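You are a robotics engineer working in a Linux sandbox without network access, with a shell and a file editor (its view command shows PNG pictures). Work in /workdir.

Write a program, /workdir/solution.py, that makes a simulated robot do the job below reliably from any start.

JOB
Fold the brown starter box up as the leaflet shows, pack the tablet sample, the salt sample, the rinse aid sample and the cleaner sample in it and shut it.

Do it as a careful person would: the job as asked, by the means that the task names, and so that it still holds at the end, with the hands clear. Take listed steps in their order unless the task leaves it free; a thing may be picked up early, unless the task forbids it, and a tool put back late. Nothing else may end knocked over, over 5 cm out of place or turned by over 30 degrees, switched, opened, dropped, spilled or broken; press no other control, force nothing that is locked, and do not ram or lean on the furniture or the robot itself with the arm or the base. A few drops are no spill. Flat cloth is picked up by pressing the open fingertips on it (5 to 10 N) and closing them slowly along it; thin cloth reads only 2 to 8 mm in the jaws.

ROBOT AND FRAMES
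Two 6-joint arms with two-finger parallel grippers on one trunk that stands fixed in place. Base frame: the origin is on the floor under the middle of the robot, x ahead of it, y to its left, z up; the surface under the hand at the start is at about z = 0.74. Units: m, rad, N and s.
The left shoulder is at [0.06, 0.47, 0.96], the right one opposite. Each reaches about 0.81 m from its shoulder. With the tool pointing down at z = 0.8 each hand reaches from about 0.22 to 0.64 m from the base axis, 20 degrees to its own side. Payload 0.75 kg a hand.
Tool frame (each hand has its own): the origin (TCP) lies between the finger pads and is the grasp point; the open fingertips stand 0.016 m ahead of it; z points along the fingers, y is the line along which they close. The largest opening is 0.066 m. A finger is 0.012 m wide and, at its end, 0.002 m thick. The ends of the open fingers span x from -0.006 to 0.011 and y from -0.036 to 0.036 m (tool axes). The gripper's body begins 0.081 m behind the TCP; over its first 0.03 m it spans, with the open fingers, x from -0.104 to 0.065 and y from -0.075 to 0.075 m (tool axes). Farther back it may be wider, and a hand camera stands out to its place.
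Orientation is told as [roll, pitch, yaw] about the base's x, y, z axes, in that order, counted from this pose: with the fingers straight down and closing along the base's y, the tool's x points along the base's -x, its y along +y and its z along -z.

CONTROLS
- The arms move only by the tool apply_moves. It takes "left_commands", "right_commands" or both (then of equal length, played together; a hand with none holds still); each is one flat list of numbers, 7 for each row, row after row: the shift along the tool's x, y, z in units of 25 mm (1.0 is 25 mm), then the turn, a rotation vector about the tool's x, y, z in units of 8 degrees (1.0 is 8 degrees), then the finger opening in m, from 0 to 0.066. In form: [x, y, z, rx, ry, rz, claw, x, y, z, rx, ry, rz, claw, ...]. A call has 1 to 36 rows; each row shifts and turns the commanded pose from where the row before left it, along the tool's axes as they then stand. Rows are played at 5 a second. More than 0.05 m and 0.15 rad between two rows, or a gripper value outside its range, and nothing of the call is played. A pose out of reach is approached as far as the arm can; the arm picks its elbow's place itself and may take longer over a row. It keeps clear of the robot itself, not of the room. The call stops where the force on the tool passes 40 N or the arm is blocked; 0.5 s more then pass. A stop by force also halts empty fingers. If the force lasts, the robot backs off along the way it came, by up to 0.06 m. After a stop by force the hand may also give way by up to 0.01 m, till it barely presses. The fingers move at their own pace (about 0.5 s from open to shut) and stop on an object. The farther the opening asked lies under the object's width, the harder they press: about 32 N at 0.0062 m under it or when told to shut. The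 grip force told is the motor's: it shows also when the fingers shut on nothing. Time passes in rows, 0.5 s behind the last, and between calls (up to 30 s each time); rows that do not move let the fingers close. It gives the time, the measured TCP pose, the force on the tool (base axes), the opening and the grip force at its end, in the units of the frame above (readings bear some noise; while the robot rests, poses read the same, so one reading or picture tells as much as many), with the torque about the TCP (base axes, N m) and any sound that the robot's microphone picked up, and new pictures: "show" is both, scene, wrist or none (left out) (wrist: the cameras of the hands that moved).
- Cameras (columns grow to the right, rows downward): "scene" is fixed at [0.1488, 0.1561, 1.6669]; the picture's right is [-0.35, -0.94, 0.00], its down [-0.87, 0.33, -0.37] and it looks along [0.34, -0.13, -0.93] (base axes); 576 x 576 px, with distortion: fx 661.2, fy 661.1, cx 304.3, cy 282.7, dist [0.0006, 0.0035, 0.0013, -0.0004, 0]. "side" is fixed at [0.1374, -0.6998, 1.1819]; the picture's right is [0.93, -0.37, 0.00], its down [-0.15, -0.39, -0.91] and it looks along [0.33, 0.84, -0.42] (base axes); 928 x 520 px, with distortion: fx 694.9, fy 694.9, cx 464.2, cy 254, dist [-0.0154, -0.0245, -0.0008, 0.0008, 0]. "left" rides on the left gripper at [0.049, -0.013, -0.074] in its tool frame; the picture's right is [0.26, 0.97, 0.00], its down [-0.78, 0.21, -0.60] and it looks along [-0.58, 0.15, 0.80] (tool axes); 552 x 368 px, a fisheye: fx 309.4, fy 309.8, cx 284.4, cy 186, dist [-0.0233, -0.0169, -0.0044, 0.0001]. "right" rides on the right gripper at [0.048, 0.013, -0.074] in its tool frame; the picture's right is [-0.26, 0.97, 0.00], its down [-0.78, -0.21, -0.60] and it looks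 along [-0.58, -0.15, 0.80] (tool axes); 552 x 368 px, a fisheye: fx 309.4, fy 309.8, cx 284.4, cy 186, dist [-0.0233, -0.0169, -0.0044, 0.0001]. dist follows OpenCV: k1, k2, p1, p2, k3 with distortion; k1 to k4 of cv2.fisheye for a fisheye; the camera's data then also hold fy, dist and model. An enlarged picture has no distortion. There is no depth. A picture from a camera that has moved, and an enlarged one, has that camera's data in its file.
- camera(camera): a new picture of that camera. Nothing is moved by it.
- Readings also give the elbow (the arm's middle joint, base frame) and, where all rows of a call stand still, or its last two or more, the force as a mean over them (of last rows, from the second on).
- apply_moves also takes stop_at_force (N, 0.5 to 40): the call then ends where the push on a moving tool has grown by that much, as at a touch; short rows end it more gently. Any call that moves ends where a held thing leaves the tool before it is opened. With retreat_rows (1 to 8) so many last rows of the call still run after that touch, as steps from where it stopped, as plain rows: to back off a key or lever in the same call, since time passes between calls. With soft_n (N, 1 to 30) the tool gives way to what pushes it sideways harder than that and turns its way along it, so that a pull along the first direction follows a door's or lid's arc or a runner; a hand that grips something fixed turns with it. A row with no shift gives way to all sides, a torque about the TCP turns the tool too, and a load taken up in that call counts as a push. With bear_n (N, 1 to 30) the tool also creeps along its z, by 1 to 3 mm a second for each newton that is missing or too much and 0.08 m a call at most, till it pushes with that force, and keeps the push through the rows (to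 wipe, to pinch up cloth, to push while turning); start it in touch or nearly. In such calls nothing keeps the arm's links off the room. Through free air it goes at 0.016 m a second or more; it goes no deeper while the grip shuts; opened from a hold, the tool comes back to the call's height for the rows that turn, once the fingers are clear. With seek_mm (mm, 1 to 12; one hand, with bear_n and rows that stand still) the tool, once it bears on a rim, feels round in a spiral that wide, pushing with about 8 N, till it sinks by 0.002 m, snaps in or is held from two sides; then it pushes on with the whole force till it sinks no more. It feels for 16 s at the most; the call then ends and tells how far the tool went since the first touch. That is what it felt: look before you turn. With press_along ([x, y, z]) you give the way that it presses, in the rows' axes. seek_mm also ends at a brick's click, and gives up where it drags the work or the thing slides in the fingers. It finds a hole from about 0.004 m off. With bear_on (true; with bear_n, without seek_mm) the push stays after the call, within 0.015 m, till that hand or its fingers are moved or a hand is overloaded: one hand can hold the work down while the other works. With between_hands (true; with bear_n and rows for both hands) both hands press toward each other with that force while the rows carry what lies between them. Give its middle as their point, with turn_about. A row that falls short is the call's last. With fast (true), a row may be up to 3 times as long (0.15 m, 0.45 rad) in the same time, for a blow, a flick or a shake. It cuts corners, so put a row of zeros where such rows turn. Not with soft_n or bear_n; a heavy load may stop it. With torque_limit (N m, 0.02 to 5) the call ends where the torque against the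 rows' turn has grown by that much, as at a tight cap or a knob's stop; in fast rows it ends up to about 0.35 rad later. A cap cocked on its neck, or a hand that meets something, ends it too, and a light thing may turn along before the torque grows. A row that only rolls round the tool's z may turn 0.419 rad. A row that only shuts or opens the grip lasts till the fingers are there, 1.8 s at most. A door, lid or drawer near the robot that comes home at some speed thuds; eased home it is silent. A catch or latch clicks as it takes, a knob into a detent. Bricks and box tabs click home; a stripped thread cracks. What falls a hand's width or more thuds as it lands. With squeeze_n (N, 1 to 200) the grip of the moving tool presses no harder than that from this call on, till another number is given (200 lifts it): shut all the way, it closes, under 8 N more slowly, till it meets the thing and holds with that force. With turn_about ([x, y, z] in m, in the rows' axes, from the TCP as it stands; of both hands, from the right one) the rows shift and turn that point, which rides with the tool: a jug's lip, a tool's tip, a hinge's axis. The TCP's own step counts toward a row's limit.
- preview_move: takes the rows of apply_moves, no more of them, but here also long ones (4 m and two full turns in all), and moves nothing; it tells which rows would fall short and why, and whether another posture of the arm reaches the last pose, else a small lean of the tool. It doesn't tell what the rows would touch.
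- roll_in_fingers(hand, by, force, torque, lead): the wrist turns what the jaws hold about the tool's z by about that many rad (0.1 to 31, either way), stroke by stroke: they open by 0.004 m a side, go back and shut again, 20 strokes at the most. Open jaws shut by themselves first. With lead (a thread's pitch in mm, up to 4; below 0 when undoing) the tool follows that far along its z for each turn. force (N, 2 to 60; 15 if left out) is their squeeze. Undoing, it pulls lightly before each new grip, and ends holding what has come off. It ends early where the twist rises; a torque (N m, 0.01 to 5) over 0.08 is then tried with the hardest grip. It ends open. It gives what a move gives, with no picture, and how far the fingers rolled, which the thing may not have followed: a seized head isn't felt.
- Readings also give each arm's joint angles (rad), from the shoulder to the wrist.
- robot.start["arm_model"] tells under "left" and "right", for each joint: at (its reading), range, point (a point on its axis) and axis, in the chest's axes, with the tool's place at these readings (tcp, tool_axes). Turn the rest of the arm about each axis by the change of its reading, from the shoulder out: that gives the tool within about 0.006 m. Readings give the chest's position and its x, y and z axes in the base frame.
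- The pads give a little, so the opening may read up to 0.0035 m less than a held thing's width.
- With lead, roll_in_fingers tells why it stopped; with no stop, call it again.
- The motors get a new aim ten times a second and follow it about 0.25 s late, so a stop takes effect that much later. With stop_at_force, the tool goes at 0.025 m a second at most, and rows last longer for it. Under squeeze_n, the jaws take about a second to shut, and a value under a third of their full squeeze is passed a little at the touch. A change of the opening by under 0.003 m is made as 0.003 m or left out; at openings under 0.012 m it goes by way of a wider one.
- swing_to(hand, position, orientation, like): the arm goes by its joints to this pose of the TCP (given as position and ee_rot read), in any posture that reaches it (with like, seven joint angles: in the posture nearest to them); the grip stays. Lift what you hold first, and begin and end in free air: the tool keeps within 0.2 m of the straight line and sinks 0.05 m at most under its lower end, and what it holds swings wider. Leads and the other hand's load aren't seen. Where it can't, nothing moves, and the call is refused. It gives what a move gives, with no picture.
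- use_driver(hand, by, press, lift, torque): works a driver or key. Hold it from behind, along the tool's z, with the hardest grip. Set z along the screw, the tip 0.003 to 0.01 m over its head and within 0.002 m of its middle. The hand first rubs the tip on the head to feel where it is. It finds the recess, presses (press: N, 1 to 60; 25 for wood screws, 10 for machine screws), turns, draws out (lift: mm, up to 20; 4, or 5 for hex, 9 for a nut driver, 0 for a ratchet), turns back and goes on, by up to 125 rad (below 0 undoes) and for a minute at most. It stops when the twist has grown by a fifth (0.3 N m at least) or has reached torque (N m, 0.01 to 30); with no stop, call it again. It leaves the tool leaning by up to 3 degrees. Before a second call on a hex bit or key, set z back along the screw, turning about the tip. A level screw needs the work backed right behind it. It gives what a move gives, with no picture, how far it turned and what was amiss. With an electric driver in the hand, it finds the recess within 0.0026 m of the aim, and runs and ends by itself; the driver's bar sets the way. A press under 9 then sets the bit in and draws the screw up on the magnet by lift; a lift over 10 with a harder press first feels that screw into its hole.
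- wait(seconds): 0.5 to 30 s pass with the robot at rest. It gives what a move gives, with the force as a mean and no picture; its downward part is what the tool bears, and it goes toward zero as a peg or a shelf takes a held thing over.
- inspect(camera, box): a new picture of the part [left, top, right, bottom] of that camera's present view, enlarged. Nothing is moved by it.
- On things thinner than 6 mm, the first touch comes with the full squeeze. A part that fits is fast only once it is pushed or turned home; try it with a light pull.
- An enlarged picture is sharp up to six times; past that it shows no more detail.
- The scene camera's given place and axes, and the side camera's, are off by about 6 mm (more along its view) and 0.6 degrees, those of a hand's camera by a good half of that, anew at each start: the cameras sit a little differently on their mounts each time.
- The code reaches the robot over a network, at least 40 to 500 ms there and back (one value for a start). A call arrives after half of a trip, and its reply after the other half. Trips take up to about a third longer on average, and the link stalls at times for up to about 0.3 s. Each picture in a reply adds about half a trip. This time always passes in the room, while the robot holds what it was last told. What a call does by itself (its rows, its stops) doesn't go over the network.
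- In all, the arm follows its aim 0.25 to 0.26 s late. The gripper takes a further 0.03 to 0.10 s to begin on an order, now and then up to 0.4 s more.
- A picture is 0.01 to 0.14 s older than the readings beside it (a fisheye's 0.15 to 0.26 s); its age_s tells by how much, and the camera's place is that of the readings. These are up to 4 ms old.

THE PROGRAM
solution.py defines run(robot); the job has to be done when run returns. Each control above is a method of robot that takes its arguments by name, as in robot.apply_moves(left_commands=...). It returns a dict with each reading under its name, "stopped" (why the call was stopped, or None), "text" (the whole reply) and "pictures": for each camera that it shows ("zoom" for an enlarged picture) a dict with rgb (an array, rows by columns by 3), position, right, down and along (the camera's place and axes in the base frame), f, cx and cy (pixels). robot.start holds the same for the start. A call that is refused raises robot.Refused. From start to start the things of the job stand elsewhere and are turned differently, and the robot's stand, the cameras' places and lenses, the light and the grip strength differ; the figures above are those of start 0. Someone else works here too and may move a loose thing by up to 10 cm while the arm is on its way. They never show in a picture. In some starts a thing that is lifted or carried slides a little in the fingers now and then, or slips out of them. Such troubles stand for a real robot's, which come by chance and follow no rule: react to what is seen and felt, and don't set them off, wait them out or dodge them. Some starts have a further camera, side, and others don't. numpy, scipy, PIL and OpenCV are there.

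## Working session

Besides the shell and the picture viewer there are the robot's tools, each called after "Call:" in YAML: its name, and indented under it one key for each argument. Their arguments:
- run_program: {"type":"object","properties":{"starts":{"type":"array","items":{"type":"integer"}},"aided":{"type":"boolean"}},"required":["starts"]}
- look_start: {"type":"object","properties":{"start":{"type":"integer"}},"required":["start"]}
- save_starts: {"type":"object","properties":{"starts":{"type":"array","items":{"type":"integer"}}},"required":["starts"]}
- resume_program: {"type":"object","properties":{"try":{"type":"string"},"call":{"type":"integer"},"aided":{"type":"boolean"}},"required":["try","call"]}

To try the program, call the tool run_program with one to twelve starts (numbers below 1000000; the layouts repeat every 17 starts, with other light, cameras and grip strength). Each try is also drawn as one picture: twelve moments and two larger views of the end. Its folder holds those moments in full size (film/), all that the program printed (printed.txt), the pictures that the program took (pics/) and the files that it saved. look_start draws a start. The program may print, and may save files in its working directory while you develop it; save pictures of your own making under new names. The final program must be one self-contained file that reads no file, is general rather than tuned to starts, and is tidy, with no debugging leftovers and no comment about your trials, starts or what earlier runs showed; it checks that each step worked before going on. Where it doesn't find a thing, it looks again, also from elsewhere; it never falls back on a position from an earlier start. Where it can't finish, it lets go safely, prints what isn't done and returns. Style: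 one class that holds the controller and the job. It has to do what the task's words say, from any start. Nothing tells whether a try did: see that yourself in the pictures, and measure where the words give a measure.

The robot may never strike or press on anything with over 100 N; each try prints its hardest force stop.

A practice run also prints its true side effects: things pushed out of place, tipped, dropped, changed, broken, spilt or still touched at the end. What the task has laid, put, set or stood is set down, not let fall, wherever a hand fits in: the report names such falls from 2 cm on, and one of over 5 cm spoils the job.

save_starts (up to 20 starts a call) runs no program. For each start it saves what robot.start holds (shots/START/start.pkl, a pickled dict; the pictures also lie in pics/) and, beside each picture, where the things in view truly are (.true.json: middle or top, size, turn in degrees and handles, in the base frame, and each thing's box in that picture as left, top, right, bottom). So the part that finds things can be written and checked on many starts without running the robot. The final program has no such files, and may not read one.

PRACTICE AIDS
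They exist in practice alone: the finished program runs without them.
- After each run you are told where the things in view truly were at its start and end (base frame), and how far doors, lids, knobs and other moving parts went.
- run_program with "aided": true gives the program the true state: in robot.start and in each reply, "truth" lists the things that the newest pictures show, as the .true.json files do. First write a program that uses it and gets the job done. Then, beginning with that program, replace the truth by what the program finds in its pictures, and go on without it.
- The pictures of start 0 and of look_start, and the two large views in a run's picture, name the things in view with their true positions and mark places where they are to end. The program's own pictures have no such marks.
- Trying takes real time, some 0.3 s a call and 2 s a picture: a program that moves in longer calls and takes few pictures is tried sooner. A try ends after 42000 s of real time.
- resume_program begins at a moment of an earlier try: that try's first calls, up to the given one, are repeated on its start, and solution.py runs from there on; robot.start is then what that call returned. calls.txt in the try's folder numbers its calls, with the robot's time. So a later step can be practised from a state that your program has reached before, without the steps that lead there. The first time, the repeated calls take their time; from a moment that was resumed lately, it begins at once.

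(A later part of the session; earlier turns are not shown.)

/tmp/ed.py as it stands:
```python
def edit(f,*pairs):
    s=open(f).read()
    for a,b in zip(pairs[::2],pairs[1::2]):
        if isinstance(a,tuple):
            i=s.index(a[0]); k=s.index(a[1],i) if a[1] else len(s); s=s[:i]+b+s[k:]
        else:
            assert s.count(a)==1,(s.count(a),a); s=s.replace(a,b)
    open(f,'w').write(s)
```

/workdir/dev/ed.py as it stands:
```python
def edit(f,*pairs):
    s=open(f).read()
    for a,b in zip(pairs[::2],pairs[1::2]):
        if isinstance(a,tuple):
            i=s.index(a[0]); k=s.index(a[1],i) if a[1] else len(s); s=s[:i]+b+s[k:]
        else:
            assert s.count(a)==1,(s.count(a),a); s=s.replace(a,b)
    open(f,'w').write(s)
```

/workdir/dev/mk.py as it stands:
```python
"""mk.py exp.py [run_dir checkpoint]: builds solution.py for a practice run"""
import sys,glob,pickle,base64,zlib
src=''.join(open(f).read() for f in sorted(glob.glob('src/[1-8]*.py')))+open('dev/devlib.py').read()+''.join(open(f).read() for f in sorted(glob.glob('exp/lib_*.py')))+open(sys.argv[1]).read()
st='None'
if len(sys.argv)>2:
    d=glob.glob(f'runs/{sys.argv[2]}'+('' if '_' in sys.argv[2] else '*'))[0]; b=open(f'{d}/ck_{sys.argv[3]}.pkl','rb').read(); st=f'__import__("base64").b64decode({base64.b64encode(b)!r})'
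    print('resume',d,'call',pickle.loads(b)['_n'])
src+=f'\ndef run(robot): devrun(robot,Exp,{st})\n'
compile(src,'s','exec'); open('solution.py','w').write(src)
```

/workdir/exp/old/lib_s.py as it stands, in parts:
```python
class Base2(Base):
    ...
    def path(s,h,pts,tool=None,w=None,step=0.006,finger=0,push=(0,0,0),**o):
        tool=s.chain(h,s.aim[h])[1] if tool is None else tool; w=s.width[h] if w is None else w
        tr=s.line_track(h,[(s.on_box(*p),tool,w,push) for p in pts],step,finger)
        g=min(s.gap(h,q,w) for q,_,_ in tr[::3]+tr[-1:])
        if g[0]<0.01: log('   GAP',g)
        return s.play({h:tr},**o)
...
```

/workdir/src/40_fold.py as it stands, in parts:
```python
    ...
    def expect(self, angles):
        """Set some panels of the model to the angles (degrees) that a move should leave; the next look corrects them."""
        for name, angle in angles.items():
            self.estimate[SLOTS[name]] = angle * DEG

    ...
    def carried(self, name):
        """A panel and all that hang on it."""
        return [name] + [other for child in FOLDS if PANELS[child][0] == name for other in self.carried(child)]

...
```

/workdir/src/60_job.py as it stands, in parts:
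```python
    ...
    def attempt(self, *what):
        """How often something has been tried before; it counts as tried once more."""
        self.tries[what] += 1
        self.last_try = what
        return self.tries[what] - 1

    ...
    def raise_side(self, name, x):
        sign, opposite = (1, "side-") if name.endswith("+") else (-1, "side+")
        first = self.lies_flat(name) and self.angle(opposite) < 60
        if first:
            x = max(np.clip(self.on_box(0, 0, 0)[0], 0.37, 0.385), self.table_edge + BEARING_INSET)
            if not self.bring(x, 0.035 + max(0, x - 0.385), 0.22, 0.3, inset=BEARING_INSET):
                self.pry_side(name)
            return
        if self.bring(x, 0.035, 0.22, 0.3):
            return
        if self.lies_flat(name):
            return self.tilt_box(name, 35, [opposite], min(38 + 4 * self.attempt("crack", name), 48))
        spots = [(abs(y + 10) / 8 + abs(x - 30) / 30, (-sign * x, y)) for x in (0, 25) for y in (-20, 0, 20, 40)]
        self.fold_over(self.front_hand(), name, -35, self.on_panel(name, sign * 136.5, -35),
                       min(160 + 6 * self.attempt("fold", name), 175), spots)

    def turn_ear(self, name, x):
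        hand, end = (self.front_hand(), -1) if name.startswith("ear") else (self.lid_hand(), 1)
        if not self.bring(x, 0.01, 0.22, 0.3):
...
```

```bash
cd /workdir && cat src/10_head.py src/20_arm.py
```

```text
"""Fold the starter box, pack the four samples and shut it."""
import re
from collections import Counter

import cv2
import numpy as np
from scipy.optimize import minimize
from scipy.spatial import ConvexHull, cKDTree
from scipy.spatial.transform import Rotation

MM = 0.001
DEG = np.pi / 180
TABLE = 0.74
HANDS = ("left", "right")
OTHER = {"left": "right", "right": "left"}
SIDE = {"left": 1, "right": -1}
OPEN = 0.066
UP = np.array([0.0, 0.0, 1.0])
FREE = np.zeros(3)
HOVER = 0.11

# A crease on the robot's side is broken only with the box's middle this far within the table's edge, which bears it.
BEARING_INSET = 0.118

# A move's cost grows by one for each degree of strain in a joint and by two for each mm of room that it lacks.
EASY_COST, WORST_COST = 22, 160

# Arm: link lengths, joint limits and the behaviour of the servos.
SHOULDER = {hand: np.array([0.06, 0.47 * SIDE[hand], 0.96]) for hand in HANDS}
UPPER_ARM = np.array([0.05955, 0.0, 0.3])
FOREARM = 0.3
WRIST = 0.1998
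JOINT_LOW = np.array([-2.0, -1.2, 0.42, -1.9, 0.2, -2.9])
JOINT_HIGH = np.array([2.0, 1.17, 2.7, 1.9, 2.05, 2.9])
EASY_LOW = np.array([-110, -60, 42, -100, 22, -150]) * DEG
EASY_HIGH = np.array([110, 60, 150, 100, 112, 150]) * DEG
TRUNK_FRONT, TRUNK_TOP = 0.172, 0.895
READ_SIGNS = {"left": np.array([-1, 1, 1, -1, 1, -1]), "right": np.ones(6)}
FRICTION_BAND = np.array([0.09, 0.78, 0.36, 0.14, 0.18, 0.14]) * DEG
SAG = np.array([0.0, 0.144, 0.13, 0.4, 0.4, 0.0]) * DEG
STIFFNESS = np.array([43.0, 250.0, 227.0, 10.4, 37.0, 10.4])
TOOL_DOWN = np.diag([-1.0, 1.0, -1.0])
FLANGE = np.array([[0.0, 0.0, 1.0], [0.0, 1.0, 0.0], [-1.0, 0.0, 0.0]])

# Hand, in tool axes (mm). A finger is given for the +y side of a shut hand.
FINGERTIP = np.array([2.6, 0.0, 16.5]) * MM
FINGER = np.array([
    [7.4, 0.5, 17.0], [-2.1, 0.5, 16.2], [7.4, 1.6, 17.0], [-2.1, 1.6, 16.2],
    [16.5, 5.0, -28], [15, 26, -28], [-19, 5, -28], [-19, 26, -28],
    [27, 6, -42], [27, 26, -42], [27, 7, -60], [27, 26, -60],
    [-33, 7, -64], [-33, 26, -64], [12, 7, -81], [12, 26, -81], [-26, 7, -81], [-26, 26, -81]]) * MM
FINGER_OUTLINE = [((7.4, 1.6, 17.0), (12.0, 16.6, -10.0)), ((7.4, 0.6, 17.0), (-2.1, 0.5, 16.2)),
                  ((-2.1, 0.5, 16.2), (-13.5, 3.5, -13.8))]
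FINGER_FACES = ConvexHull(FINGER).equations
HAND_BLOCKS = np.array([((-30, -75, -109), (16, 75, -81)), ((-33, -40, -109), (30, 40, -100)),
                        ((40, -27, -96), (66, 27, -70)), ((-104, -24, -158), (-52, 24, -104)),
                        ((-55, -22, -150), (22, 22, -105)), ((-42, -32, -215), (22, 32, -145))]) * MM

# The blank, lying flat (mm): x across, y from the front wall to the lid, z up from the card's middle.
CARD = 3.0
PANELS = {
    "base": (None, None, None, [(-91.5, -71.5), (91.5, -71.5), (91.5, 71.5), (-91.5, 71.5)], ""),
    "front": ("base", (0, -71.5), (-1, 0), [(-91.5, -116.5), (91.5, -116.5), (91.5, -71.5), (-91.5, -71.5)], "13"),
    "top": ("front", (0, -116.5), (-1, 0), [(-88.5, -123.5), (88.5, -123.5), (88.5, -116.5), (-88.5, -116.5)], "13"),
    "inner": ("top", (0, -123.5), (-1, 0),
              [(-88.5, -123.5), (-85.5, -165.5), (-68, -165.5), (-65, -168.5), (-35, -168.5), (-32, -165.5),
               (32, -165.5), (35, -168.5), (65, -168.5), (68, -165.5), (85.5, -165.5), (88.5, -123.5)], "013579a"),
    "back": ("base", (0, 71.5), (1, 0), [(-91.5, 71.5), (91.5, 71.5), (91.5, 116.5), (-91.5, 116.5)], "13"),
    "lid": ("back", (0, 116.5), (1, 0), [(-87, 116.5), (87, 116.5), (87, 249.5), (-87, 249.5)], ""),
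    "flap": ("lid", (0, 249.5), (1, 0), [(-82, 249.5), (82, 249.5), (70, 286), (-70, 286)], "123"),
}
for sign, mark in ((1, "+"), (-1, "-")):
    for name, parent, pivot, axis, corners, cuts in (
            ("side", "base", (91.5, 0), (0, -1), [(91.5, -68), (136.5, -68), (136.5, 68), (91.5, 68)], "1"),
            ("ear", "side" + mark, (115, -68), (-1, 0),
             [(94, -68), (94, -126), (124.5, -126), (134.7, -105.5), (134.7, -68)], "0123"),
            ("rear", "side" + mark, (115, 68), (1, 0),
             [(135, 68), (135, 100.5), (124.5, 121), (94.3, 121), (94.3, 68)], "0123"),
            ("wing", "lid", (87, 183), (0, -1),
             [(87, 243), (87, 124), (95, 125.5), (103, 130.5), (110, 138), (117, 148.5), (124.5, 164), (124.5, 229)],
             "1234567")):
        PANELS[name + mark] = (parent, (sign * pivot[0], pivot[1]), (axis[0], sign * axis[1]),
                               [(sign * x, y) for x, y in corners], cuts)
FOLDS = [name for name in PANELS if name != "base"]

# The samples, in packing order: size (mm), tint (log of red and of blue over green), and berth in the box (mm, degrees).
SAMPLES = {"rinse aid": ((64, 32, 18), (-0.52, 0.47), (-35, 35, 0)),
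           "cleaner": ((56, 36, 18), (0.50, -0.90), (35, 34, 0)),
           "tablet": ((62, 40, 18), (0.26, 0.52), (-31, -21, 90)),
           "salt": ((62, 40, 18), (-0.82, -0.04), (31, -21, 90))}
CORNERS = np.array([(x, y, z) for x in (-0.5, 0.5) for y in (-0.5, 0.5) for z in (0, 1)])

# Where each unknown sits in the vector that the pictures refine, and how well it is known beforehand.
SLOTS = {"left": slice(0, 12), "right": slice(12, 24), "scene": slice(24, 30), "box": slice(30, 33)}
SLOTS.update({"left camera": slice(6, 12), "right camera": slice(18, 24)})
SLOTS.update({name: slice(33 + i, 34 + i) for i, name in enumerate(FOLDS)})
ARM_SPREAD = np.r_[np.array([1.2, 1.2, 1.2, 3, 2.5, 3]) * DEG, [4 * MM] * 3, [0.4 * DEG] * 3]
SPREAD = np.r_[ARM_SPREAD, ARM_SPREAD, [8 * MM] * 3, [0.7 * DEG] * 3, 0.05, 0.05, 0.3, [0.5] * len(FOLDS)]

# How an edge of the card shows in a picture, and how far each kind is trusted.
OUTLINE, DARK_LINE, SHADING = range(3)
TRUST = np.array([1.0, 0.7, 0.5])

# Shapes (degrees) from which a chain of panels is fitted: unrolled, sprung back and rolled; open, ajar and shut.
SHAPES = ({"front": 47, "top": 18, "inner": 1}, {"front": 45, "top": 55, "inner": 58}, {"front": 89, "top": 75, "inner": 103},
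          {"back": 10, "lid": 14}, {"back": 50, "lid": 35}, {"back": 88, "lid": 92})


def turn(vector):
    angle = np.sqrt(vector[0] ** 2 + vector[1] ** 2 + vector[2] ** 2)
    if angle < 1e-12:
        return np.eye(3)
    x, y, z = np.asarray(vector) / angle
    cross = np.array([[0, -z, y], [z, 0, -x], [-y, x, 0]])
    return np.eye(3) + np.sin(angle) * cross + (1 - np.cos(angle)) * cross @ cross


def turn_vector(matrix):
    return Rotation.from_matrix(matrix).as_rotvec()


def about_x(angle):
    c, s = np.cos(angle), np.sin(angle)
    return np.array([[1, 0, 0], [0, c, -s], [0, s, c]])


def about_y(angle):
    c, s = np.cos(angle), np.sin(angle)
    return np.array([[c, 0, s], [0, 1, 0], [-s, 0, c]])


def about_z(angle):
    c, s = np.cos(angle), np.sin(angle)
    return np.array([[c, -s, 0], [s, c, 0], [0, 0, 1]])


def unit(vector):
    vector = np.asarray(vector, float)
    return vector / (np.linalg.norm(vector, axis=-1, keepdims=True) + 1e-12)


def wrap(angle):
    return (angle + np.pi) % (2 * np.pi) - np.pi


def attitude(heading, tilt, roll=0.0):
    """Tool axes for fingers that lean by tilt toward heading and are rolled about themselves (degrees)."""
    return about_z(heading * DEG) @ about_y(-tilt * DEG) @ TOOL_DOWN @ about_z(roll * DEG)


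def straddling(inward, tilt, lean, flip):
    """Tool axes for jaws that close across a crease. The fingers point inward by tilt and along it by lean."""
    z = inward * np.sin(tilt * DEG) - UP * np.cos(tilt * DEG)
    y = (inward * np.cos(tilt * DEG) + UP * np.sin(tilt * DEG)) * flip
    return np.stack([np.cross(y, z), y, z], 1) @ about_y(-lean * DEG)


class Setback(Exception):
    """A step did not come out as it should."""


class Unfinished(Exception):
    """A step could not be done, for all its tries."""


class StarterBoxJob:
    def __init__(self, robot):
        self.robot = robot
        self.reply = robot.start
        self.scene_camera = robot.start["pictures"]["scene"]
        self.estimate = np.zeros(len(SPREAD))
        self.sent = {hand: self.read_pose(hand) for hand in HANDS}
        self.aim = {hand: self.read_joints(hand) for hand in HANDS}
        self.heading = {hand: np.zeros(6) for hand in HANDS}
        self.trim = {hand: np.zeros(6) for hand in HANDS}
        self.push = {hand: np.zeros(3) for hand in HANDS}
        self.width = {hand: OPEN for hand in HANDS}
        self.shades = None
        self.clicks = 0
        self.tries = Counter()
        self.last_try = None
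        self.doubtful = []
        self.samples = {}
        self.clutter = np.zeros((0, 3))
        self.table_edge = TRUNK_FRONT
        self.mount = {}
        for hand in HANDS:
            place, axes = self.given_camera(robot.start["pictures"][hand])
            tcp, tool = self.read_pose(hand)
            self.mount[hand] = tool.T @ (place - tcp), tool.T @ axes
        self.rims = self.card_rims()
        self.slabs = self.card_slabs()
        self.grids = self.panel_grids()

    # ------------------------------------------------------------------ arm model

    @staticmethod
    def chain(hand, q):
        """TCP, tool axes, elbow and wrist for six joint angles."""
        axes = about_z(q[0]) @ about_y(q[1])
        elbow = SHOULDER[hand] + axes @ UPPER_ARM
        axes = axes @ about_y(q[2] - np.pi / 2)
        wrist = elbow + FOREARM * axes[:, 0]
        axes = axes @ about_x(q[3]) @ about_y(q[4]) @ about_x(q[5])
        return wrist + WRIST * axes[:, 0], axes @ FLANGE, elbow, wrist

    @staticmethod
    def solve(hand, tcp, tool):
        """Joint angles for a tool pose; the arm is stretched toward a pose that is out of reach."""
        reach = tcp - WRIST * tool[:, 2] - SHOULDER[hand]
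        upper, lean = np.linalg.norm(UPPER_ARM), np.arctan2(UPPER_ARM[2], UPPER_ARM[0])
        span = min(np.linalg.norm(reach), upper + FOREARM - 1e-6)
        rise = np.arctan2(reach[2], np.hypot(reach[0], reach[1]))
        rise += np.arccos((upper ** 2 + span ** 2 - FOREARM ** 2) / (2 * upper * span))
        bend = np.arccos((upper ** 2 + FOREARM ** 2 - span ** 2) / (2 * upper * FOREARM))
        q = [np.arctan2(reach[1], reach[0]), lean - rise, 1.5 * np.pi - bend - lean]
        rest = (about_z(q[0]) @ about_y(q[1] + q[2] - np.pi / 2)).T @ tool @ FLANGE.T
        return np.array(q + [np.arctan2(rest[1, 0], -rest[2, 0]), np.arccos(np.clip(rest[0, 0], -1, 1)),
                             np.arctan2(rest[0, 1], rest[0, 2])])

    def joint_axes(self, hand, q):
        """The direction of each joint's axis and a point on it."""
        _, tool, elbow, wrist = self.chain(hand, q)
        level = about_z(q[0])[:, 1]
        forearm = unit(wrist - elbow)
        directions = np.array([[0, 0, 1], level, level, forearm, turn(forearm * q[3]) @ level, tool[:, 2]])
        return directions, np.array([SHOULDER[hand], SHOULDER[hand], elbow, wrist, wrist, wrist])

    def tip_jacobian(self, hand, q):
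        tcp, tool, _, _ = self.chain(hand, q)
        directions, points = self.joint_axes(hand, q)
        return np.cross(directions, tcp + tool @ FINGERTIP - points).T

    def weight_torque(self, hand, q):
        tcp, tool, elbow, wrist = self.chain(hand, q)
        directions, points = self.joint_axes(hand, q)
        torque = np.zeros(6)
        for mass, centre, joints in ((0.8, 0.75 * elbow + 0.25 * SHOULDER[hand], 2), (0.75, (elbow + wrist) / 2, 3),
                                     (0.1, wrist, 3), (0.75, tcp + tool @ [-0.01, 0, -0.11], 6)):
            torque[:joints] -= 9.81 * mass * np.cross(directions, centre - points)[:joints, 2]
        return torque

    def read_pose(self, hand):
        angles = self.reply[hand + "_ee_rot"]
        return np.array(self.reply[hand + "_position"]), Rotation.from_euler("xyz", angles).as_matrix() @ TOOL_DOWN

    def read_joints(self, hand):
        return self.solve(hand, *self.read_pose(hand))

    def joints(self, hand):
        """The true joint angles: the readings with the calibrated offsets."""
        return self.read_joints(hand) + self.estimate[SLOTS[hand]][:6]

    def tip(self, hand, finger=0, q=None, width=None):
        """Where the middle of the fingertips is (finger 0), or the tip of the finger on the -y or +y side."""
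        tcp, tool, _, _ = self.chain(hand, self.joints(hand) if q is None else q)
        width = self.reply[hand + "_width"] if width is None else width
        return tcp + tool @ (FINGERTIP + [0, finger * width / 2, 0])

    def posture(self, hand, point, tool, finger=0, width=0.0):
        """Joint angles that put a fingertip at a point."""
        return self.solve(hand, point - tool @ (FINGERTIP + [0, finger * width / 2, 0]), tool)

    @staticmethod
    def in_range(q):
        return bool(np.all(q > JOINT_LOW) and np.all(q < JOINT_HIGH))

    def hand_parts(self, width):
        """The hand as convex parts in tool axes: the two fingers first."""
        parts = [(FINGER + [0, width / 2, 0]) * [1, side, 1] for side in (-1, 1)]
        for low, high in HAND_BLOCKS:
            parts.append(np.array(np.meshgrid(*zip(low, high))).reshape(3, -1).T)
        return parts

    def arm_parts(self, hand, q, width):
        tcp, tool, elbow, wrist = self.chain(hand, q)
        parts = [tcp + part @ tool.T for part in self.hand_parts(width)]
        corners = np.vstack([np.eye(3), -np.eye(3)]) * 0.042
        for a, b in ((wrist, elbow), (elbow, SHOULDER[hand])):
            parts.append(np.vstack([a + corners, b + corners]))
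        return parts

    # ------------------------------------------------------------------ motion

    def command_pose(self, hand, q, push):
        """The pose to ask for, so that the soft joints end up at q and press with the force push."""
        step = q - self.aim[hand]
        self.heading[hand] = np.clip(self.heading[hand] + step / (0.04 * DEG), -1, 1)
        self.aim[hand], self.push[hand] = q, push
        lead = FRICTION_BAND * self.heading[hand] - SAG * self.weight_torque(hand, q) + self.trim[hand]
        lead += self.tip_jacobian(hand, q).T @ push / STIFFNESS
        return self.chain(hand, q - self.estimate[SLOTS[hand]][:6] + lead)[:2]

    def play(self, tracks, carrying=False, **options):
        """Play rows of (joints, opening, push) for one hand or both."""
        count = max(len(track) for track in tracks.values())
        batch, sources = {hand: [] for hand in tracks}, []
        for index in range(count):
            goals = {}
            for hand, track in tracks.items():
                q, self.width[hand], push = track[min(index, len(track) - 1)]
                goals[hand] = self.command_pose(hand, q, push)
            pieces = 1 + int(max(max(np.linalg.norm(goal[0] - self.sent[hand][0]) / 0.048,
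                                     np.linalg.norm(turn_vector(self.sent[hand][1].T @ goal[1])) / 0.145)
                                 for hand, goal in goals.items()))
            sources += [index] * pieces
            for hand, (place, axes) in goals.items():
                shift = (place - self.sent[hand][0]) / pieces
                swing = turn_vector(self.sent[hand][1].T @ axes) / pieces
                for piece in range(pieces):
                    before = self.sent[hand][1] @ turn(swing * piece)
                    batch[hand].append([*(before.T @ shift / 0.025), *(swing / (8 * DEG)), self.width[hand]])
                self.sent[hand] = place, axes
        size = -(-len(sources) // -(-len(sources) // 36))
        for first in range(0, len(sources), size):
            commands = {hand + "_commands": [float(v) for row in rows[first:first + size] for v in row]
                        for hand, rows in batch.items()}
            self.reply = self.robot.apply_moves(**commands, **options)
            self.clicks += sum(line.count("click") for line in self.reply["text"].splitlines() if "heard" in line)
            stopped = self.reply["stopped"]
            if stopped:
                for hand in tracks:
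                    self.start_afresh(hand)
                if carrying or "left the tool" not in stopped:
                    raise Setback(stopped.split(";")[0])
                # Card that leaves the jaws is no mishap: the rest of the rows follow.
                row = re.search(r"row (\d+)", stopped)
                if row:
                    index = sources[min(first + int(row.group(1)), len(sources) - 1)]
                    self.play({hand: track[min(index, len(track) - 1):] for hand, track in tracks.items()})
                return
            short = [hand for hand in tracks if f"{hand} hand out of reach" in self.reply["text"]]
            for hand in short:
                self.start_afresh(hand)
            if short:
                return

    def start_afresh(self, hand):
        """After a stop, the robot holds the hand where it has got to."""
        q = self.read_joints(hand)
        self.sent[hand] = self.chain(hand, q - SAG * self.weight_torque(hand, q))[:2]
        self.aim[hand] = self.joints(hand)
        self.heading[hand], self.trim[hand], self.push[hand] = np.zeros(6), np.zeros(6), np.zeros(3)

    def swing(self, hand, q):
        """Go to a posture straight through joint space."""
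        self.trim[hand] = np.zeros(6)
        place, axes = self.command_pose(hand, q, np.zeros(3))
        angles = Rotation.from_matrix(axes @ TOOL_DOWN).as_euler("xyz")
        self.reply = self.robot.swing_to(hand=hand, position=place.tolist(), orientation=angles.tolist(),
                                         like=np.insert(q * READ_SIGNS[hand], 2, 0.0).tolist())
        self.sent[hand] = place, axes
        if self.reply["stopped"]:
            self.start_afresh(hand)
            raise Setback(self.reply["stopped"].split(";")[0])

    def set_width(self, hand, width, **options):
        if width != self.width[hand]:
            self.play({hand: [(self.aim[hand], width, self.push[hand])]}, **options)

    def line_track(self, hand, stops, step=0.01, finger=0, start=None):
        """Rows along which a fingertip runs straight from stop to stop: (point, tool axes, opening, push)."""
        q, width, push = start or (self.aim[hand], self.width[hand], self.push[hand])
        here, tool = self.tip(hand, finger, q, width), self.chain(hand, q)[1]
        track = []
        for point, axes, opening, force in stops:
            swing = turn_vector(tool.T @ axes)
            count = 1 + int(max(np.linalg.norm(point - here) / step, np.linalg.norm(swing) / min(0.13, 12 * step),
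                                abs(opening - width) / (2 * step) if finger else 0))
            for share in np.linspace(0, 1, count + 1)[1:]:
                gap = width + (opening - width) * share if finger else opening
                q = self.posture(hand, here + (point - here) * share, tool @ turn(swing * share), finger, gap)
                track.append((q, gap, push + (np.asarray(force, float) - push) * share))
            here, tool, width, push = point, axes, opening, np.asarray(force, float)
        return track

    def glide(self, hand, point, tool=None, width=None, push=(0, 0, 0), step=0.01, finger=0, **options):
        tool = self.chain(hand, self.aim[hand])[1] if tool is None else tool
        width = self.width[hand] if width is None else width
        track = self.line_track(hand, [(np.asarray(point, float), tool, width, push)], step, finger)
        self.play({hand: track}, **options)

    def settle(self, hand, tolerance=0.8 * MM, tries=3):
        """In free air, work off what the servos still miss of the aim."""
        for _ in range(tries):
            if np.linalg.norm(self.tip(hand) - self.tip(hand, q=self.aim[hand])) < tolerance:
                return
            miss = self.aim[hand] - self.joints(hand)
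            moving = np.abs(miss) > np.array([0.04, 0.04, 0.05, 0.25, 0.1, 0.5]) * DEG
            turned = moving & (miss * self.heading[hand] <= 0)
            self.heading[hand] = np.where(moving, np.sign(miss), self.heading[hand])
            self.trim[hand] = self.trim[hand] + np.where(moving, np.where(turned, 0.5, 0.9) * miss, 0)
            self.play({hand: [(self.aim[hand], self.width[hand], self.push[hand])]})

    def parked(self, hand):
        return self.posture(hand, np.array([0.30, 0.43 * SIDE[hand], 0.95]), attitude(-20 * SIDE[hand], 5))
```

```bash
cd /workdir && cat src/35_things.py src/50_pack.py
```

```text
    # ------------------------------------------------------------------ the samples and whatever else stands about

    @staticmethod
    def tints(view):
        """The log of red and of blue over green, counted from the grey of the room, and the brightness."""
        colour = cv2.GaussianBlur(np.asarray(view["rgb"], np.float32), (0, 0), 0.8) + 4
        tint, bright = np.log(colour[..., ::2] / colour[..., 1:2]), colour.mean(-1)
        grey = (bright > 45) & (bright < 220) & (np.linalg.norm(tint - [0.02, -0.08], axis=-1) < 0.16)
        return (tint - np.median(np.vstack([tint[grey], [(0.02, -0.08)] * 500]), 0)).astype(np.float32), bright

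    def on_level(self, view, pixel, height):
        """The point at a height above the table that a pixel shows."""
        eye, axes = self.camera_pose(view)
        ray = np.array([0.0, 0.0, 1.0])
        for _ in range(25):
            ray = unit(ray + np.r_[(pixel - self.lens(view, ray)) / view["f"] * 0.8, 0] * ray[2])
        ray = axes @ ray
        return eye + ray * (TABLE + height - eye[2]) / min(ray[2], -0.05)

    def floor_at(self, point):
        x, y, _ = self.in_box(np.r_[point[:2], TABLE])
        return CARD * MM * (abs(x) < 91 and -71 < y < 250)

    def block(self, place, size):
        """The corners of a sample at a place (x, y, yaw)."""
        return np.r_[place[:2], TABLE + self.floor_at(place)] + (CORNERS * size * MM) @ about_z(place[2]).T

    def fit_block(self, view, votes, middle, size):
        """The place at which a block's outline takes in the most votes, and how well it then covers them."""
        lenient = np.maximum(votes, -0.2)
        strict = votes - lenient

        def outline(place, corners=slice(None)):
            mask = np.zeros(votes.shape, np.uint8)
            pixels = np.clip(self.project(view, self.block(place, size)[corners]), -2000, 2000)
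            return cv2.fillConvexPoly(mask, cv2.convexHull(np.round(pixels * 16).astype(np.int32)), 1, shift=4)

        def loss(place):
            """The sides may lie in deep shade: only on the top does a wrong colour count in full."""
            return -cv2.mean(lenient, outline(place))[0] - 0.8 * cv2.mean(strict, outline(place, slice(1, None, 2)))[0]

        place = min((np.r_[middle[:2], yaw] for yaw in np.arange(0, 180, 15) * DEG), key=loss)
        for step in (4, 1.5):
            simplex = place + np.vstack([np.zeros(3), np.diag([MM, MM, 2 * DEG]) * step])
            place = minimize(loss, place, method="Nelder-Mead", options=dict(initial_simplex=simplex, maxfev=60)).x
        inside = outline(place) > 0
        around = cv2.distanceTransform((~inside).astype(np.uint8), cv2.DIST_L2, 3) < 0.35 * np.sqrt(inside.sum())
        return place, (votes[inside] > 0).sum() / max(1, (inside | around & (votes > 0)).sum())

    def hidden_by_card(self, view):
        """The pixels where card stands higher than the samples."""
        mask = np.zeros(view["brown"].shape, np.uint8)
        for name, (shift, axes) in self.panel_frames().items():
            points = shift + self.grids[name] @ axes.T
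            points = points[points[:, 2] > TABLE + 0.02]
            if len(points) > 2:
                cv2.fillConvexPoly(mask, cv2.convexHull(np.clip(self.project(view, points), -4000, 4000).astype(np.int32)), 1)
        return mask > 0

    def blobs_of(self, view, colour):
        """Patches of a tint, at several depths of it: the middle, the area, how pale it is and each pixel's vote for it."""
        tint, bright = self.tints(view)
        along = tint @ unit(colour) / np.linalg.norm(colour)
        across = np.abs(tint @ (unit(colour)[::-1] * [1, -1])) / np.linalg.norm(colour)
        hidden, walls = self.hidden_by_arms(view) > 0, self.hidden_by_card(view)
        for depth in (0.4, 0.52, 0.7):
            blobs = ((along > depth) & (across < 0.3 * along + 0.05) & (bright > 18) & ~hidden).astype(np.uint8)
            blobs = cv2.morphologyEx(blobs, cv2.MORPH_CLOSE, np.ones((3, 3), np.uint8))
            blobs = cv2.morphologyEx(blobs, cv2.MORPH_OPEN, np.ones((3, 3), np.uint8))
            _, labels, stats, middles = cv2.connectedComponentsWithStats(blobs)
            for label in np.flatnonzero(stats[1:, cv2.CC_STAT_AREA] > 60) + 1:
                hull = cv2.convexHull(cv2.findNonZero((labels == label).astype(np.uint8)))
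                filled = cv2.fillConvexPoly(np.zeros_like(blobs), hull, 1) > 0
                lettering = filled & (bright > np.median(bright[labels == label]))
                votes = np.where(hidden, 0, np.where((blobs > 0) | lettering, 1, np.where(filled, -0.3, -1 * ~walls)))
                pale = max(0, 0.8 - np.percentile(along[labels == label], 70))
                yield middles[label], filled.sum(), pale, votes.astype(np.float32)

    def spot_sample(self, view, name, near=None, within=0.03):
        """The best match in a view for a sample that lies flat or on its side: (quality, place, size)."""
        (length, width, height), colour, _ = SAMPLES[name]
        best = (0.0, None, None)
        for pixel, area, pale, votes in self.blobs_of(view, colour):
            middle = self.on_level(view, pixel, 0.012)
            outline = self.project(view, self.block(middle, (length, width, height))).astype(np.float32)
            if (0.3 < area / (cv2.contourArea(cv2.convexHull(outline)) + 1) < 2.2 and 0.2 < middle[0] < 0.85
                    and abs(middle[1]) < 0.5 and (near is None or np.linalg.norm(middle[:2] - near[:2]) < within)):
                for size, doubt in (((length, width, height), pale), ((length, height, width), pale + 0.08)):
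                    if best[0] < 0.93 - doubt:
                        place, quality = self.fit_block(view, votes, middle, size)
                        best = max(best, (quality - doubt, place, size), key=lambda match: match[0])
        return best

    def bare_table(self, view, **area):
        """Of a map of the table, the cells that neither the arms nor the box nor the samples cover; and their x and y."""
        known = self.hidden_by_arms(view).astype(np.uint8)
        for shape in self.panel_corners() + [self.block(place, size) for place, size in self.samples.values()]:
            cv2.fillConvexPoly(known, cv2.convexHull(self.project(view, shape).round().astype(np.int32)), 1)
        covered, inside, x, y = self.table_map(view, cv2.dilate(known, np.ones((9, 9), np.uint8)), **area)
        return inside & (covered == 0), x, y

    def find_table_edge(self, view):
        """The table's near edge is the farthest line, short of the box's middle, at which the look changes all along."""
        area = dict(height=0.0, cell=0.002, x_range=(0.14, self.on_box(0, 0, 0)[0] - 0.04), y_range=(-0.4, 0.4))
        bare, x, _ = self.bare_table(view, **area)
        bare = cv2.erode(bare.astype(np.uint8), np.ones((9, 1), np.uint8), borderValue=0) > 0
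        change = 0.0
        for name, contrast in (("brown", 0.06), ("light", 0.3)):
            image = cv2.blur(self.table_map(view, view[name], **area)[0], (5, 3))
            change += np.abs(np.roll(image, 3, 0) - np.roll(image, -3, 0)) / contrast
        lines = np.array([np.percentile(row[cells], 40) if cells.sum() > 50 else 0 for row, cells in zip(change, bare)])
        peaks = (lines > 0.8) & (lines >= np.roll(lines, 1)) & (lines >= np.roll(lines, -1))
        self.table_edge = x[peaks, 0].max(initial=TRUNK_FRONT)

    def map_clutter(self, view):
        """Points on all coloured or black things on the table, but for the box and the samples."""
        tint, bright = self.tints(view)
        area = dict(height=0.012, cell=0.004, x_range=(self.table_edge + 0.02, 0.76), y_range=(-0.46, 0.46))
        colour, bright = (self.table_map(view, image, **area)[0] for image in (np.linalg.norm(tint, axis=-1), bright))
        inside, x, y = self.bare_table(view, **area)
        things = inside & ((colour > 0.2) | (bright < 0.4 * np.median(bright[inside & (np.abs(y) < 0.25)])))
        things = cv2.morphologyEx(things.astype(np.uint8), cv2.MORPH_OPEN, np.ones((3, 3), np.uint8))
        rim = things > cv2.erode(things, np.ones((3, 3), np.uint8))
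        self.clutter = np.vstack([np.c_[x[rim], y[rim], np.full(rim.sum(), TABLE + z)] for z in (0.015, 0.04)])

    # ------------------------------------------------------------------ packing

    def obstacles(self, skip=()):
        """Points on the card, on the samples and on all else that stands about, but for the named."""
        points = [self.card_points(skip), self.clutter]
        for name, (place, size) in self.samples.items():
            if name not in skip:
                corners = self.block(place, size)[1::2]
                points += [np.linspace(a, b, 8) for a in corners for b in corners]
        return np.vstack(points)

    def find_sample(self, name):
        """Look for a sample where it was last, then all over the table, from above and with the hands' cameras."""
        last = np.r_[self.samples[name][0][:2], TABLE] if name in self.samples else None

        def views():
            if last is not None:
                yield self.look("scene", last, 0.34)
                yield from self.glance(self.nearer_hand(last), last)
            yield self.look("scene")
            for y in (0.15, -0.15, 0.0, 0.3, -0.3):
                for x in (0.6, 0.42):
                    yield from self.glance("left" if y >= 0 else "right", np.array([x, y, TABLE]))

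        best = (0.65, None, None)
        for view in views():
            quality, place, size = self.spot_sample(view, name)
            if quality > 0:
                quality += 0.06 * (last is not None and np.linalg.norm(place[:2] - last[:2]) < 0.015)
                quality += 0.12 * (self.floor_at(place) > 0) - 0.1 * (place[0] > 0.76)
                best = max(best, (quality, place, size), key=lambda match: match[0])
            if best[0] > 0.84:
                break
        self.samples.pop(name, None)
        if best[1] is not None:
            self.samples[name] = best[1:]

    @staticmethod
    def nearer_hand(point):
        return min(HANDS, key=lambda hand: np.linalg.norm(point - SHOULDER[hand]))

    def is_packed(self, name):
        """Whether a sample was last seen on the box's floor, clear of where the wings and the flap come down.

        It has to lie in its own berth too, unless it has been laid there in vain for some times."""
        if name not in self.samples:
            return False
        corners = np.array([self.in_box(corner) for corner in self.block(*self.samples[name])])
        astray = np.linalg.norm(corners.mean(0)[:2] - SAMPLES[name][2][:2]) > 9 and self.tries["pack", name] < 4
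        return bool(np.all(np.abs(corners[:, :2] - [0, 1]) < [80, 59.5])) and not astray

    def carrying_stops(self, name, hand, place, berth):
        """Ways to take a sample by its long sides and lay it on the card; the hand leans along it to reach farther."""
        start, end = np.r_[place[:2], TABLE + self.floor_at(place)], self.on_box(*berth[:2], CARD)
        grip, options = self.samples[name][1][1] * MM, []
        gap = grip + 0.012 if self.in_tray(start) else min(grip + 0.024, OPEN)
        for heading in np.arange(-2, 3) * 180 + place[2] / DEG:
            for last in np.arange(-3, 4) * 180 + self.yaw() / DEG + berth[2]:
                if abs(heading - self.bearing(hand, start)) > 135 or abs(last - self.bearing(hand, end)) > 135:
                    continue
                for tilt in range(-10, 36, 5):
                    for lean in (-10, -5, 0, 5, 10):
                        for ease in {0, lean}:
                            rise = UP * (0.004 + abs(np.sin(lean * DEG)) * grip / 2)
                            first = attitude(heading, tilt) @ about_x(lean * DEG)
                            final = attitude(last, tilt) @ about_x(ease * DEG)
                            options.append((abs(tilt - 5) / 5 + abs(lean) / 2 + abs(ease) / 4 + abs(last - heading) / 60, 0,
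                                            [(start + rise, first, gap, FREE), (end + rise, final, grip + 0.01, FREE)]))
        cost, _, stops, _ = self.rate(hand, options, self.obstacles([name]))
        return cost, hand, stops

    def in_tray(self, point):
        return bool(np.all(np.abs(self.in_box(point)[:2]) < [91, 71]))

    def plan_carry(self, name):
        """The best way for a sample to its berth. If one hand can't go all the way, the other takes it over on the open lid."""
        place, berth = self.samples[name][0], SAMPLES[name][2]
        plans = [self.carrying_stops(name, hand, place, berth) for hand in HANDS]
        if min(plan[0] for plan in plans) > EASY_COST and self.floor_at(place) == 0:
            for y in (150, 180):
                cost, hand, stops = self.carrying_stops(name, self.lid_hand(), place, (0, y, 90))
                onward = self.carrying_stops(name, self.front_hand(), np.r_[stops[1][0][:2], self.yaw() + np.pi / 2], berth)
                plans.append((max(cost, onward[0]), hand, stops))
        return min(plans, key=lambda plan: plan[0])

    def lies_awkwardly(self, name):
        """Whether a sample on the table is hard for both hands to take, wherever it is to go."""
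        place = self.samples[name][0]
        here = (*self.in_box(np.r_[place[:2], TABLE])[:2], (place[2] - self.yaw()) / DEG)
        return self.floor_at(place) == 0 and all(self.carrying_stops(name, hand, place, here)[0] > 8 for hand in HANDS)

    def pulling_stops(self, name, hand):
        """Ways to draw a sample nearer with two fingertips on its top, turning it to point toward the shoulder."""
        place, size = self.samples[name]
        top, axes = np.r_[place[:2], TABLE + (size[2] + 2) * MM], about_z(place[2])
        bearing, others = self.bearing(hand, top), cKDTree(np.vstack([self.obstacles([name]), self.footprint()])[:, :2])
        swing = np.clip(wrap(2 * (bearing * DEG - place[2])) / 2 / DEG, -50, 50)
        face = (np.array(size[:2]) / 2 - [7, 6]) * MM
        nearest = -np.sign(about_z(bearing * DEG)[:, 0] @ axes)[:2] * face
        options = []
        for veer in range(-75, 76, 15):
            way = about_z((bearing + veer) * DEG)[:, 0]
            for length in (0.015, 0.03, 0.045, 0.06, 0.075):
                path = np.linspace(top - way * 0.01, top - way * length, 5)[:, :2]
                room = others.query(path)[0].min()
                lack = max(0, 0.048 - room) + 0.1 * (room < min(0.038, others.query(top[:2])[0]))
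                far = max(0, np.linalg.norm(path[-1] - SHOULDER[hand][:2]) - 0.61)
                # A sample that is almost out of reach is touched near its corner, and follows like a trailer.
                for offset, turned in ((0, swing), (0.5, 0), (0.9, 0)):
                    jaws = np.abs(about_z((bearing - turned / 2) * DEG)[:, 1] @ axes)[:2]
                    width = 2 * (face * (1 - offset) / np.maximum(jaws, 0.1)).min()
                    touch = top + axes[:, :2] @ nearest * offset
                    for tilt in (25, 35, 42, 48, 53):
                        first = attitude(bearing - turned / 2, tilt)
                        above, final = (attitude(bearing + turned * share, min(tilt, 42)) for share in (-0.5, 0.5))
                        options.append((lack * 3000 + far * 300 + tilt / 10 + offset * 20, 0,
                                        [(touch + UP * 0.01 - above[:, 2] * 0.03, above, OPEN, FREE),
                                         (touch, first, width, FREE), (touch - way * length, final, width, FREE)]))
        cost, _, stops, _ = self.rate(hand, options, self.obstacles([name]))
        return cost, hand, stops

    def confirm_sample(self, hand, name):
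        """Look from close by whether a sample still lies where it was seen, and tell by how much it is off."""
        self.settle(hand, 1.5 * MM)
        self.reply = self.robot.wait(seconds=0.5)
        place = self.samples[name][0]
        quality, seen, _ = self.spot_sample(self.look(hand), name, place)
        self.note_seen(name, quality, seen)
        if quality < 0.55 or np.linalg.norm(seen[:2] - place[:2]) > 0.015 or abs(wrap(2 * (seen[2] - place[2]))) > 24 * DEG:
            raise Setback(f"the {name} sample is no longer where it was")
        return np.r_[seen[:2] - place[:2], 0]

    def pull_sample(self, name):
        cost, hand, stops = min((self.pulling_stops(name, hand) for hand in HANDS), key=lambda plan: plan[0])
        if cost > WORST_COST:
            raise Setback(f"the {name} sample is out of reach")
        hover, (point, tool, width, _), (goal, turned, _, _) = stops
        self.come_down(hand, hover)
        shift = self.confirm_sample(hand, name)
        point, goal = point + shift, goal + shift
        while self.overreach(hand, self.posture(hand, point, tool)) > 0:
            point = point + unit((SHOULDER[hand] - point) * [1, 1, 0]) * MM
        self.glide(hand, point + UP * 0.01, tool, width)
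        self.settle(hand, 1.5 * MM)
        self.play({hand: self.line_track(hand, [(point + UP * 0.002, tool, width, FREE), (point, tool, width, -UP * 3),
                                                (goal, turned, width, -UP * 3)], 0.003)})
        self.withdraw(hand)

    def footprint(self):
        return np.vstack([shift + self.grids[name] @ axes.T for name, (shift, axes) in self.panel_frames().items()])

    def holds(self, hand, size):
        return -5 * MM < self.reply[hand + "_width"] - size[1] * MM < 6 * MM

    def pack(self, name):
        """Lay a sample in its berth, or bring it within better reach."""
        cost, hand, ((point, tool, gap, _), (end, final, loose, _)) = self.plan_carry(name)
        size = self.samples[name][1]
        if cost > EASY_COST and self.lies_awkwardly(name) and self.attempt("pull", name) < 6:
            return self.pull_sample(name)
        self.attempt("pack", name)
        if cost > WORST_COST:
            raise Setback(f"there is no room to take the {name} sample")
        self.come_down(hand, (point + UP * 0.012 - tool[:, 2] * 0.035, tool, gap, FREE))
        # What the hand's camera sees otherwise than the scene's holds for the berth too, if that is close by.
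        shift = self.confirm_sample(hand, name)
        point, end = point + shift, end + shift * (np.linalg.norm(end - point) < 0.03)
        self.play({hand: self.line_track(hand, [(point + UP * 0.02, tool, gap, FREE), (point, tool, gap, FREE)], 0.006)})
        self.settle(hand, 1.5 * MM, 2)
        self.set_width(hand, 0.0, squeeze_n=7)
        self.reply = self.robot.wait(seconds=0.5)
        if not self.holds(hand, size):
            raise Setback(f"the {name} sample was missed")
        inside = np.clip(self.in_box(point)[:2], (-140, -120), (140, 290))
        outside = self.on_box(*inside, 0) * [1, 1, 0] + UP * point[2]
        way = [(point + UP * 0.026, tool), (outside + UP * 0.026, tool), (outside + UP * 0.054, tool),
               (end + UP * 0.051, final)]
        try:
            self.lay_down(hand, way, end, loose)
        except Setback:
            if self.holds(hand, size):
                above = np.r_[self.tip(hand)[:2], end[2] + 0.054], self.chain(hand, self.aim[hand])[1]
                self.lay_down(hand, [above, (point + UP * 0.054, tool)], point, gap)
            raise
        self.samples[name] = np.r_[end[:2], np.arctan2(final[1, 1], final[0, 1]) + np.pi / 2], size
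        self.withdraw(hand, -final[:, 2] * 0.02)

    def lay_down(self, hand, way, end, width):
        """Carry what the hand holds along a way of (point, tool axes), set it down gently and let go."""
        self.play({hand: self.line_track(hand, [(spot, axes, 0.0, FREE) for spot, axes in way], 0.012)}, True)
        self.glide(hand, end + UP * 0.025, step=0.008, carrying=True)
        self.settle(hand, 2 * MM, 2)
        tool = way[-1][1]
        self.play({hand: self.line_track(hand, [(end + UP * 0.003, tool, 0.0, FREE), (end, tool, 0.0, -UP * 1.5)], 0.004)})
        self.set_width(hand, width)

    def note_seen(self, name, quality, seen):
        pass
```

```bash
cd /workdir && grep -n "def expect" -A12 src/*.py && grep -n "def carried" -A10 src/*.py && python3 - <<'EOF'
import sys
sys.path.insert(0,'dev')
from ed import edit
edit('src/60_job.py', '''                       min(160 + 6 * self.attempt("fold", name), 175), spots)

    def turn_ear''', '''                       min(160 + 6 * self.attempt("fold", name), 175), spots)
        self.expect({ear: -22 for ear in self.carried(name)[1:]})

    def turn_ear''')
EOF
python3 dev/mk.py exp/all.py 116_start44 33; cat exp/all.py
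```

```text
src/40_fold.py:17:    def expect(self, angles):
src/40_fold.py-18-        """Set some panels of the model to the angles (degrees) that a move should leave; the next look corrects them."""
src/40_fold.py-19-        for name, angle in angles.items():
src/40_fold.py-20-            self.estimate[SLOTS[name]] = angle * DEG
src/40_fold.py-21-
src/40_fold.py-22-    def crease(self, name, along):
src/40_fold.py-23-        """A point on a panel's crease, with the level direction from the panel toward it."""
src/40_fold.py-24-        _, pivot, axis, _, _ = PANELS[name]
src/40_fold.py-25-        spot = np.where(np.array(axis) == 0, pivot, along)
src/40_fold.py-26-        return self.on_box(*spot, CARD / 2), about_z(self.yaw()) @ np.array([-axis[1], axis[0], 0.0]) * -1
src/40_fold.py-27-
src/40_fold.py-28-    def drag(self, goal, spots):
src/40_fold.py-29-        """Slide the box to a place (x, y, yaw) with one shut fingertip of each hand."""
src/40_fold.py:191:    def carried(self, name):
src/40_fold.py-192-        """A panel and all that hang on it."""
src/40_fold.py-193-        return [name] + [other for child in FOLDS if PANELS[child][0] == name for other in self.carried(child)]
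src/40_fold.py-194-
src/40_fold.py-195-    def on_panel(self, name, x, y):
src/40_fold.py-196-        shift, axes = self.panel_frames()[name]
src/40_fold.py-197-        return shift + axes @ [x * MM, y * MM, 0]
src/40_fold.py-198-
src/40_fold.py-199-    def fold_ear(self, hand, name, spots, peak=135, dwell=4.0):
src/40_fold.py-200-        """Turn an ear far round into the box. It is pushed low down, lest its side wall give way instead."""
src/40_fold.py-201-        sign, end = (1 if name.endswith("+") else -1), (-1 if name.startswith("ear") else 1)
resume runs/116_start44 call 1109
class Exp(Base):
    def main(s):
        if not s.ops: s.calibrate(); s.survey_table()
        if s.angle('wing+')<12 and s.angle('wing-')<12: s.fold_tray()
        if s.angle('back')<10: s.fold_lid(); s.fill()
        s.shut(); log('DONE')
```

Call:
resume_program:
  try: "116_start44"
  call: 1109
  aided: true

```text
start 44: the program ran to its end; ended at 2075 s after 99 calls; force stops 0; side effects: none; picture: runs/117_start44/film.png
truly, at the start (base frame, m): brown starter box middle [0.415, 0.012, 0.741], turned -174.0 degrees; tablet sample middle [0.655, 0.252, 0.749], turned -73.0 degrees; brown starter box inside top [0.415, 0.01, 0.743], turned -174.0 degrees; salt sample middle [0.629, 0.135, 0.749], turned -91.0 degrees; rinse aid sample middle [0.673, -0.157, 0.749], turned -172.0 degrees; cleaner sample middle [0.729, -0.252, 0.749], turned 52.0 degrees; steel plunger middle [0.483, 0.688, 0.765], turned -90.0 degrees; plunger block middle [0.483, 0.71, 0.748], turned -90.0 degrees; brown starter box right lid wing middle [0.332, -0.184, 0.741], turned to 0.0 degrees (shut 90.0, open 0.0); brown starter box right back ear middle [0.312, -0.094,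 0.741], turned to 0.0 degrees (shut 90.0, open 0.0); inlet valve body middle [0.502, 0.54, 0.765], turned -90.0 degrees; brown starter box lid middle [0.435, -0.17, 0.741], turned to -0.0 degrees (shut 90.0, open 0.0); brown starter box back wall middle [0.425, -0.082, 0.741], turned to -0.0 degrees (shut 90.0, open 0.0); brown starter box right side middle [0.301, -0.001, 0.741], turned to 0.0 degrees (shut 90.0, open 0.0); brown starter box lid flap middle [0.445, -0.254, 0.741], turned to 0.0 degrees (shut 90.0, open 0.0); green flow restrictor middle [0.403, 0.43, 0.746], turned -90.0 degrees
truly, at the end (base frame, m): brown starter box middle [0.389, 0.044, 0.741], turned 179.0 degrees; tablet sample middle [0.655, 0.252, 0.749], turned -73.0 degrees; brown starter box inside top [0.389, 0.043, 0.743], turned 179.0 degrees; salt sample middle [0.629, 0.135, 0.749], turned -91.0 degrees; rinse aid sample middle [0.422, 0.009, 0.752], turned 178.0 degrees; cleaner sample middle [0.779, -0.21, 0.749], turned 49.0 degrees; yellow strainer middle [0.398, 0.375, 0.75], turned -90.0 degrees; green flow restrictor middle [0.403, 0.43, 0.746], turned -90.0 degrees; brass hose adapter middle [0.408, 0.312, 0.759], turned -90.0 degrees; bamboo tray middle [0.473, -0.463, 0.751], turned -90.0 degrees; orange coil middle [0.496, 0.411, 0.755], turned -95.0 degrees; blue coil middle [0.496, 0.329, 0.755], turned -83.0 degrees; brown starter box lid flap middle [0.386, -0.213, 0.758], turned to 63.9 degrees (shut 90.0, open 0.0); inlet valve body middle [0.502, 0.54, 0.765], turned -90.0 degrees; brown starter box right lid wing middle [0.301, -0.141, 0.758], turned to 95.0 degrees (shut 90.0, open 0.0); black yoke middle [0.583, 0.37, 0.75], turned -86.0 degrees
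truly, parts that move: brown starter box right lid wing turns from 90 (shut) to 0 (open) degrees: 0 at the start, 0 to 159.7 on the way, 95 at the end; brown starter box right back ear turns from 90 (shut) to 0 (open) degrees: 0 at the start, -56.2 to 141.1 on the way, 82 at the end; brown starter box lid turns from 90 (shut) to 0 (open) degrees: -0 at the start, -0.1 to 2.5 on the way, 0 at the end; brown starter box back wall turns from 90 (shut) to 0 (open) degrees: -0 at the start, -2.8 to 12.2 on the way, -0 at the end; brown starter box right side turns from 90 (shut) to 0 (open) degrees: 0 at the start, 0 to 153.8 on the way, 89.5 at the end; brown starter box lid flap turns from 90 (shut) to 0 (open) degrees: 0 at the start, 0 to 111.3 on the way, 63.9 at the end; brown starter box front wall turns from 90 (shut) to 0 (open) degrees: -0 at the start, -0 to 90.6 on the way, 89.5 at the end; brown starter box left side turns from 90 (shut) to 0 (open) degrees: 0 at the start, 0 to 144.2 on the way, 90.7 at the end
EXC
```

```bash
cd /workdir && tail -60 runs/117_start44/log.txt | cut -c1-260; cat runs/117_start44/printed.txt | tail -30 | cut -c1-250
```

```text
   PRINT packing the cleaner sample: the cleaner sample is no longer where it was
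33 c1126 t1938 pull_sample cleaner | r81 r81 l19 r83 seen 0.00 None =>     
34 c1139 t1963 pull_sample cleaner | l19 seen 0.99 [6, 2, 0] =>     
35 c1153 t1989 pull_sample cleaner | l19 seen 0.97 [7, 3, -1] =>     
36 c1167 t2014 pull_sample cleaner | l19 seen 0.98 [7, 3, -1] =>     
37 c1180 t2039 pull_sample cleaner | l18 seen 0.97 [7, 3, -1] =>     
38 c1192 t2062 pull_sample cleaner | l18 seen 0.97 [8, 3, -1] =>     
   PRINT packing the cleaner sample: there is no room to take the cleaner sample
39 c1194 t2062 pack cleaner | l19 =>     
   PRINT packing the cleaner sample: there is no room to take the cleaner sample
40 c1196 t2062 pack cleaner | l18 =>     
   PRINT packing the cleaner sample: there is no room to take the cleaner sample
41 c1198 t2062 pack cleaner | l19 =>     
   PRINT packing the cleaner sample: there is no room to take the cleaner sample
42 c1200 t2062 pack cleaner | l19 =>     
   PRINT packing the cleaner sample: there is no room to take the cleaner sample
43 c1202 t2062 pack cleaner | l18 =>     
   PRINT packing the cleaner sample: there is no room to take the cleaner sample
44 c1204 t2062 pack cleaner | l18 =>     
   PRINT packing the cleaner sample: there is no room to take the cleaner sample
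45 c1206 t2062 pack cleaner | l19 =>     
   PRINT packing the cleaner sample: there is no room to take the cleaner sample
46 c1208 t2062 pack cleaner | l19 =>     
UNFINISHED
EXC
```

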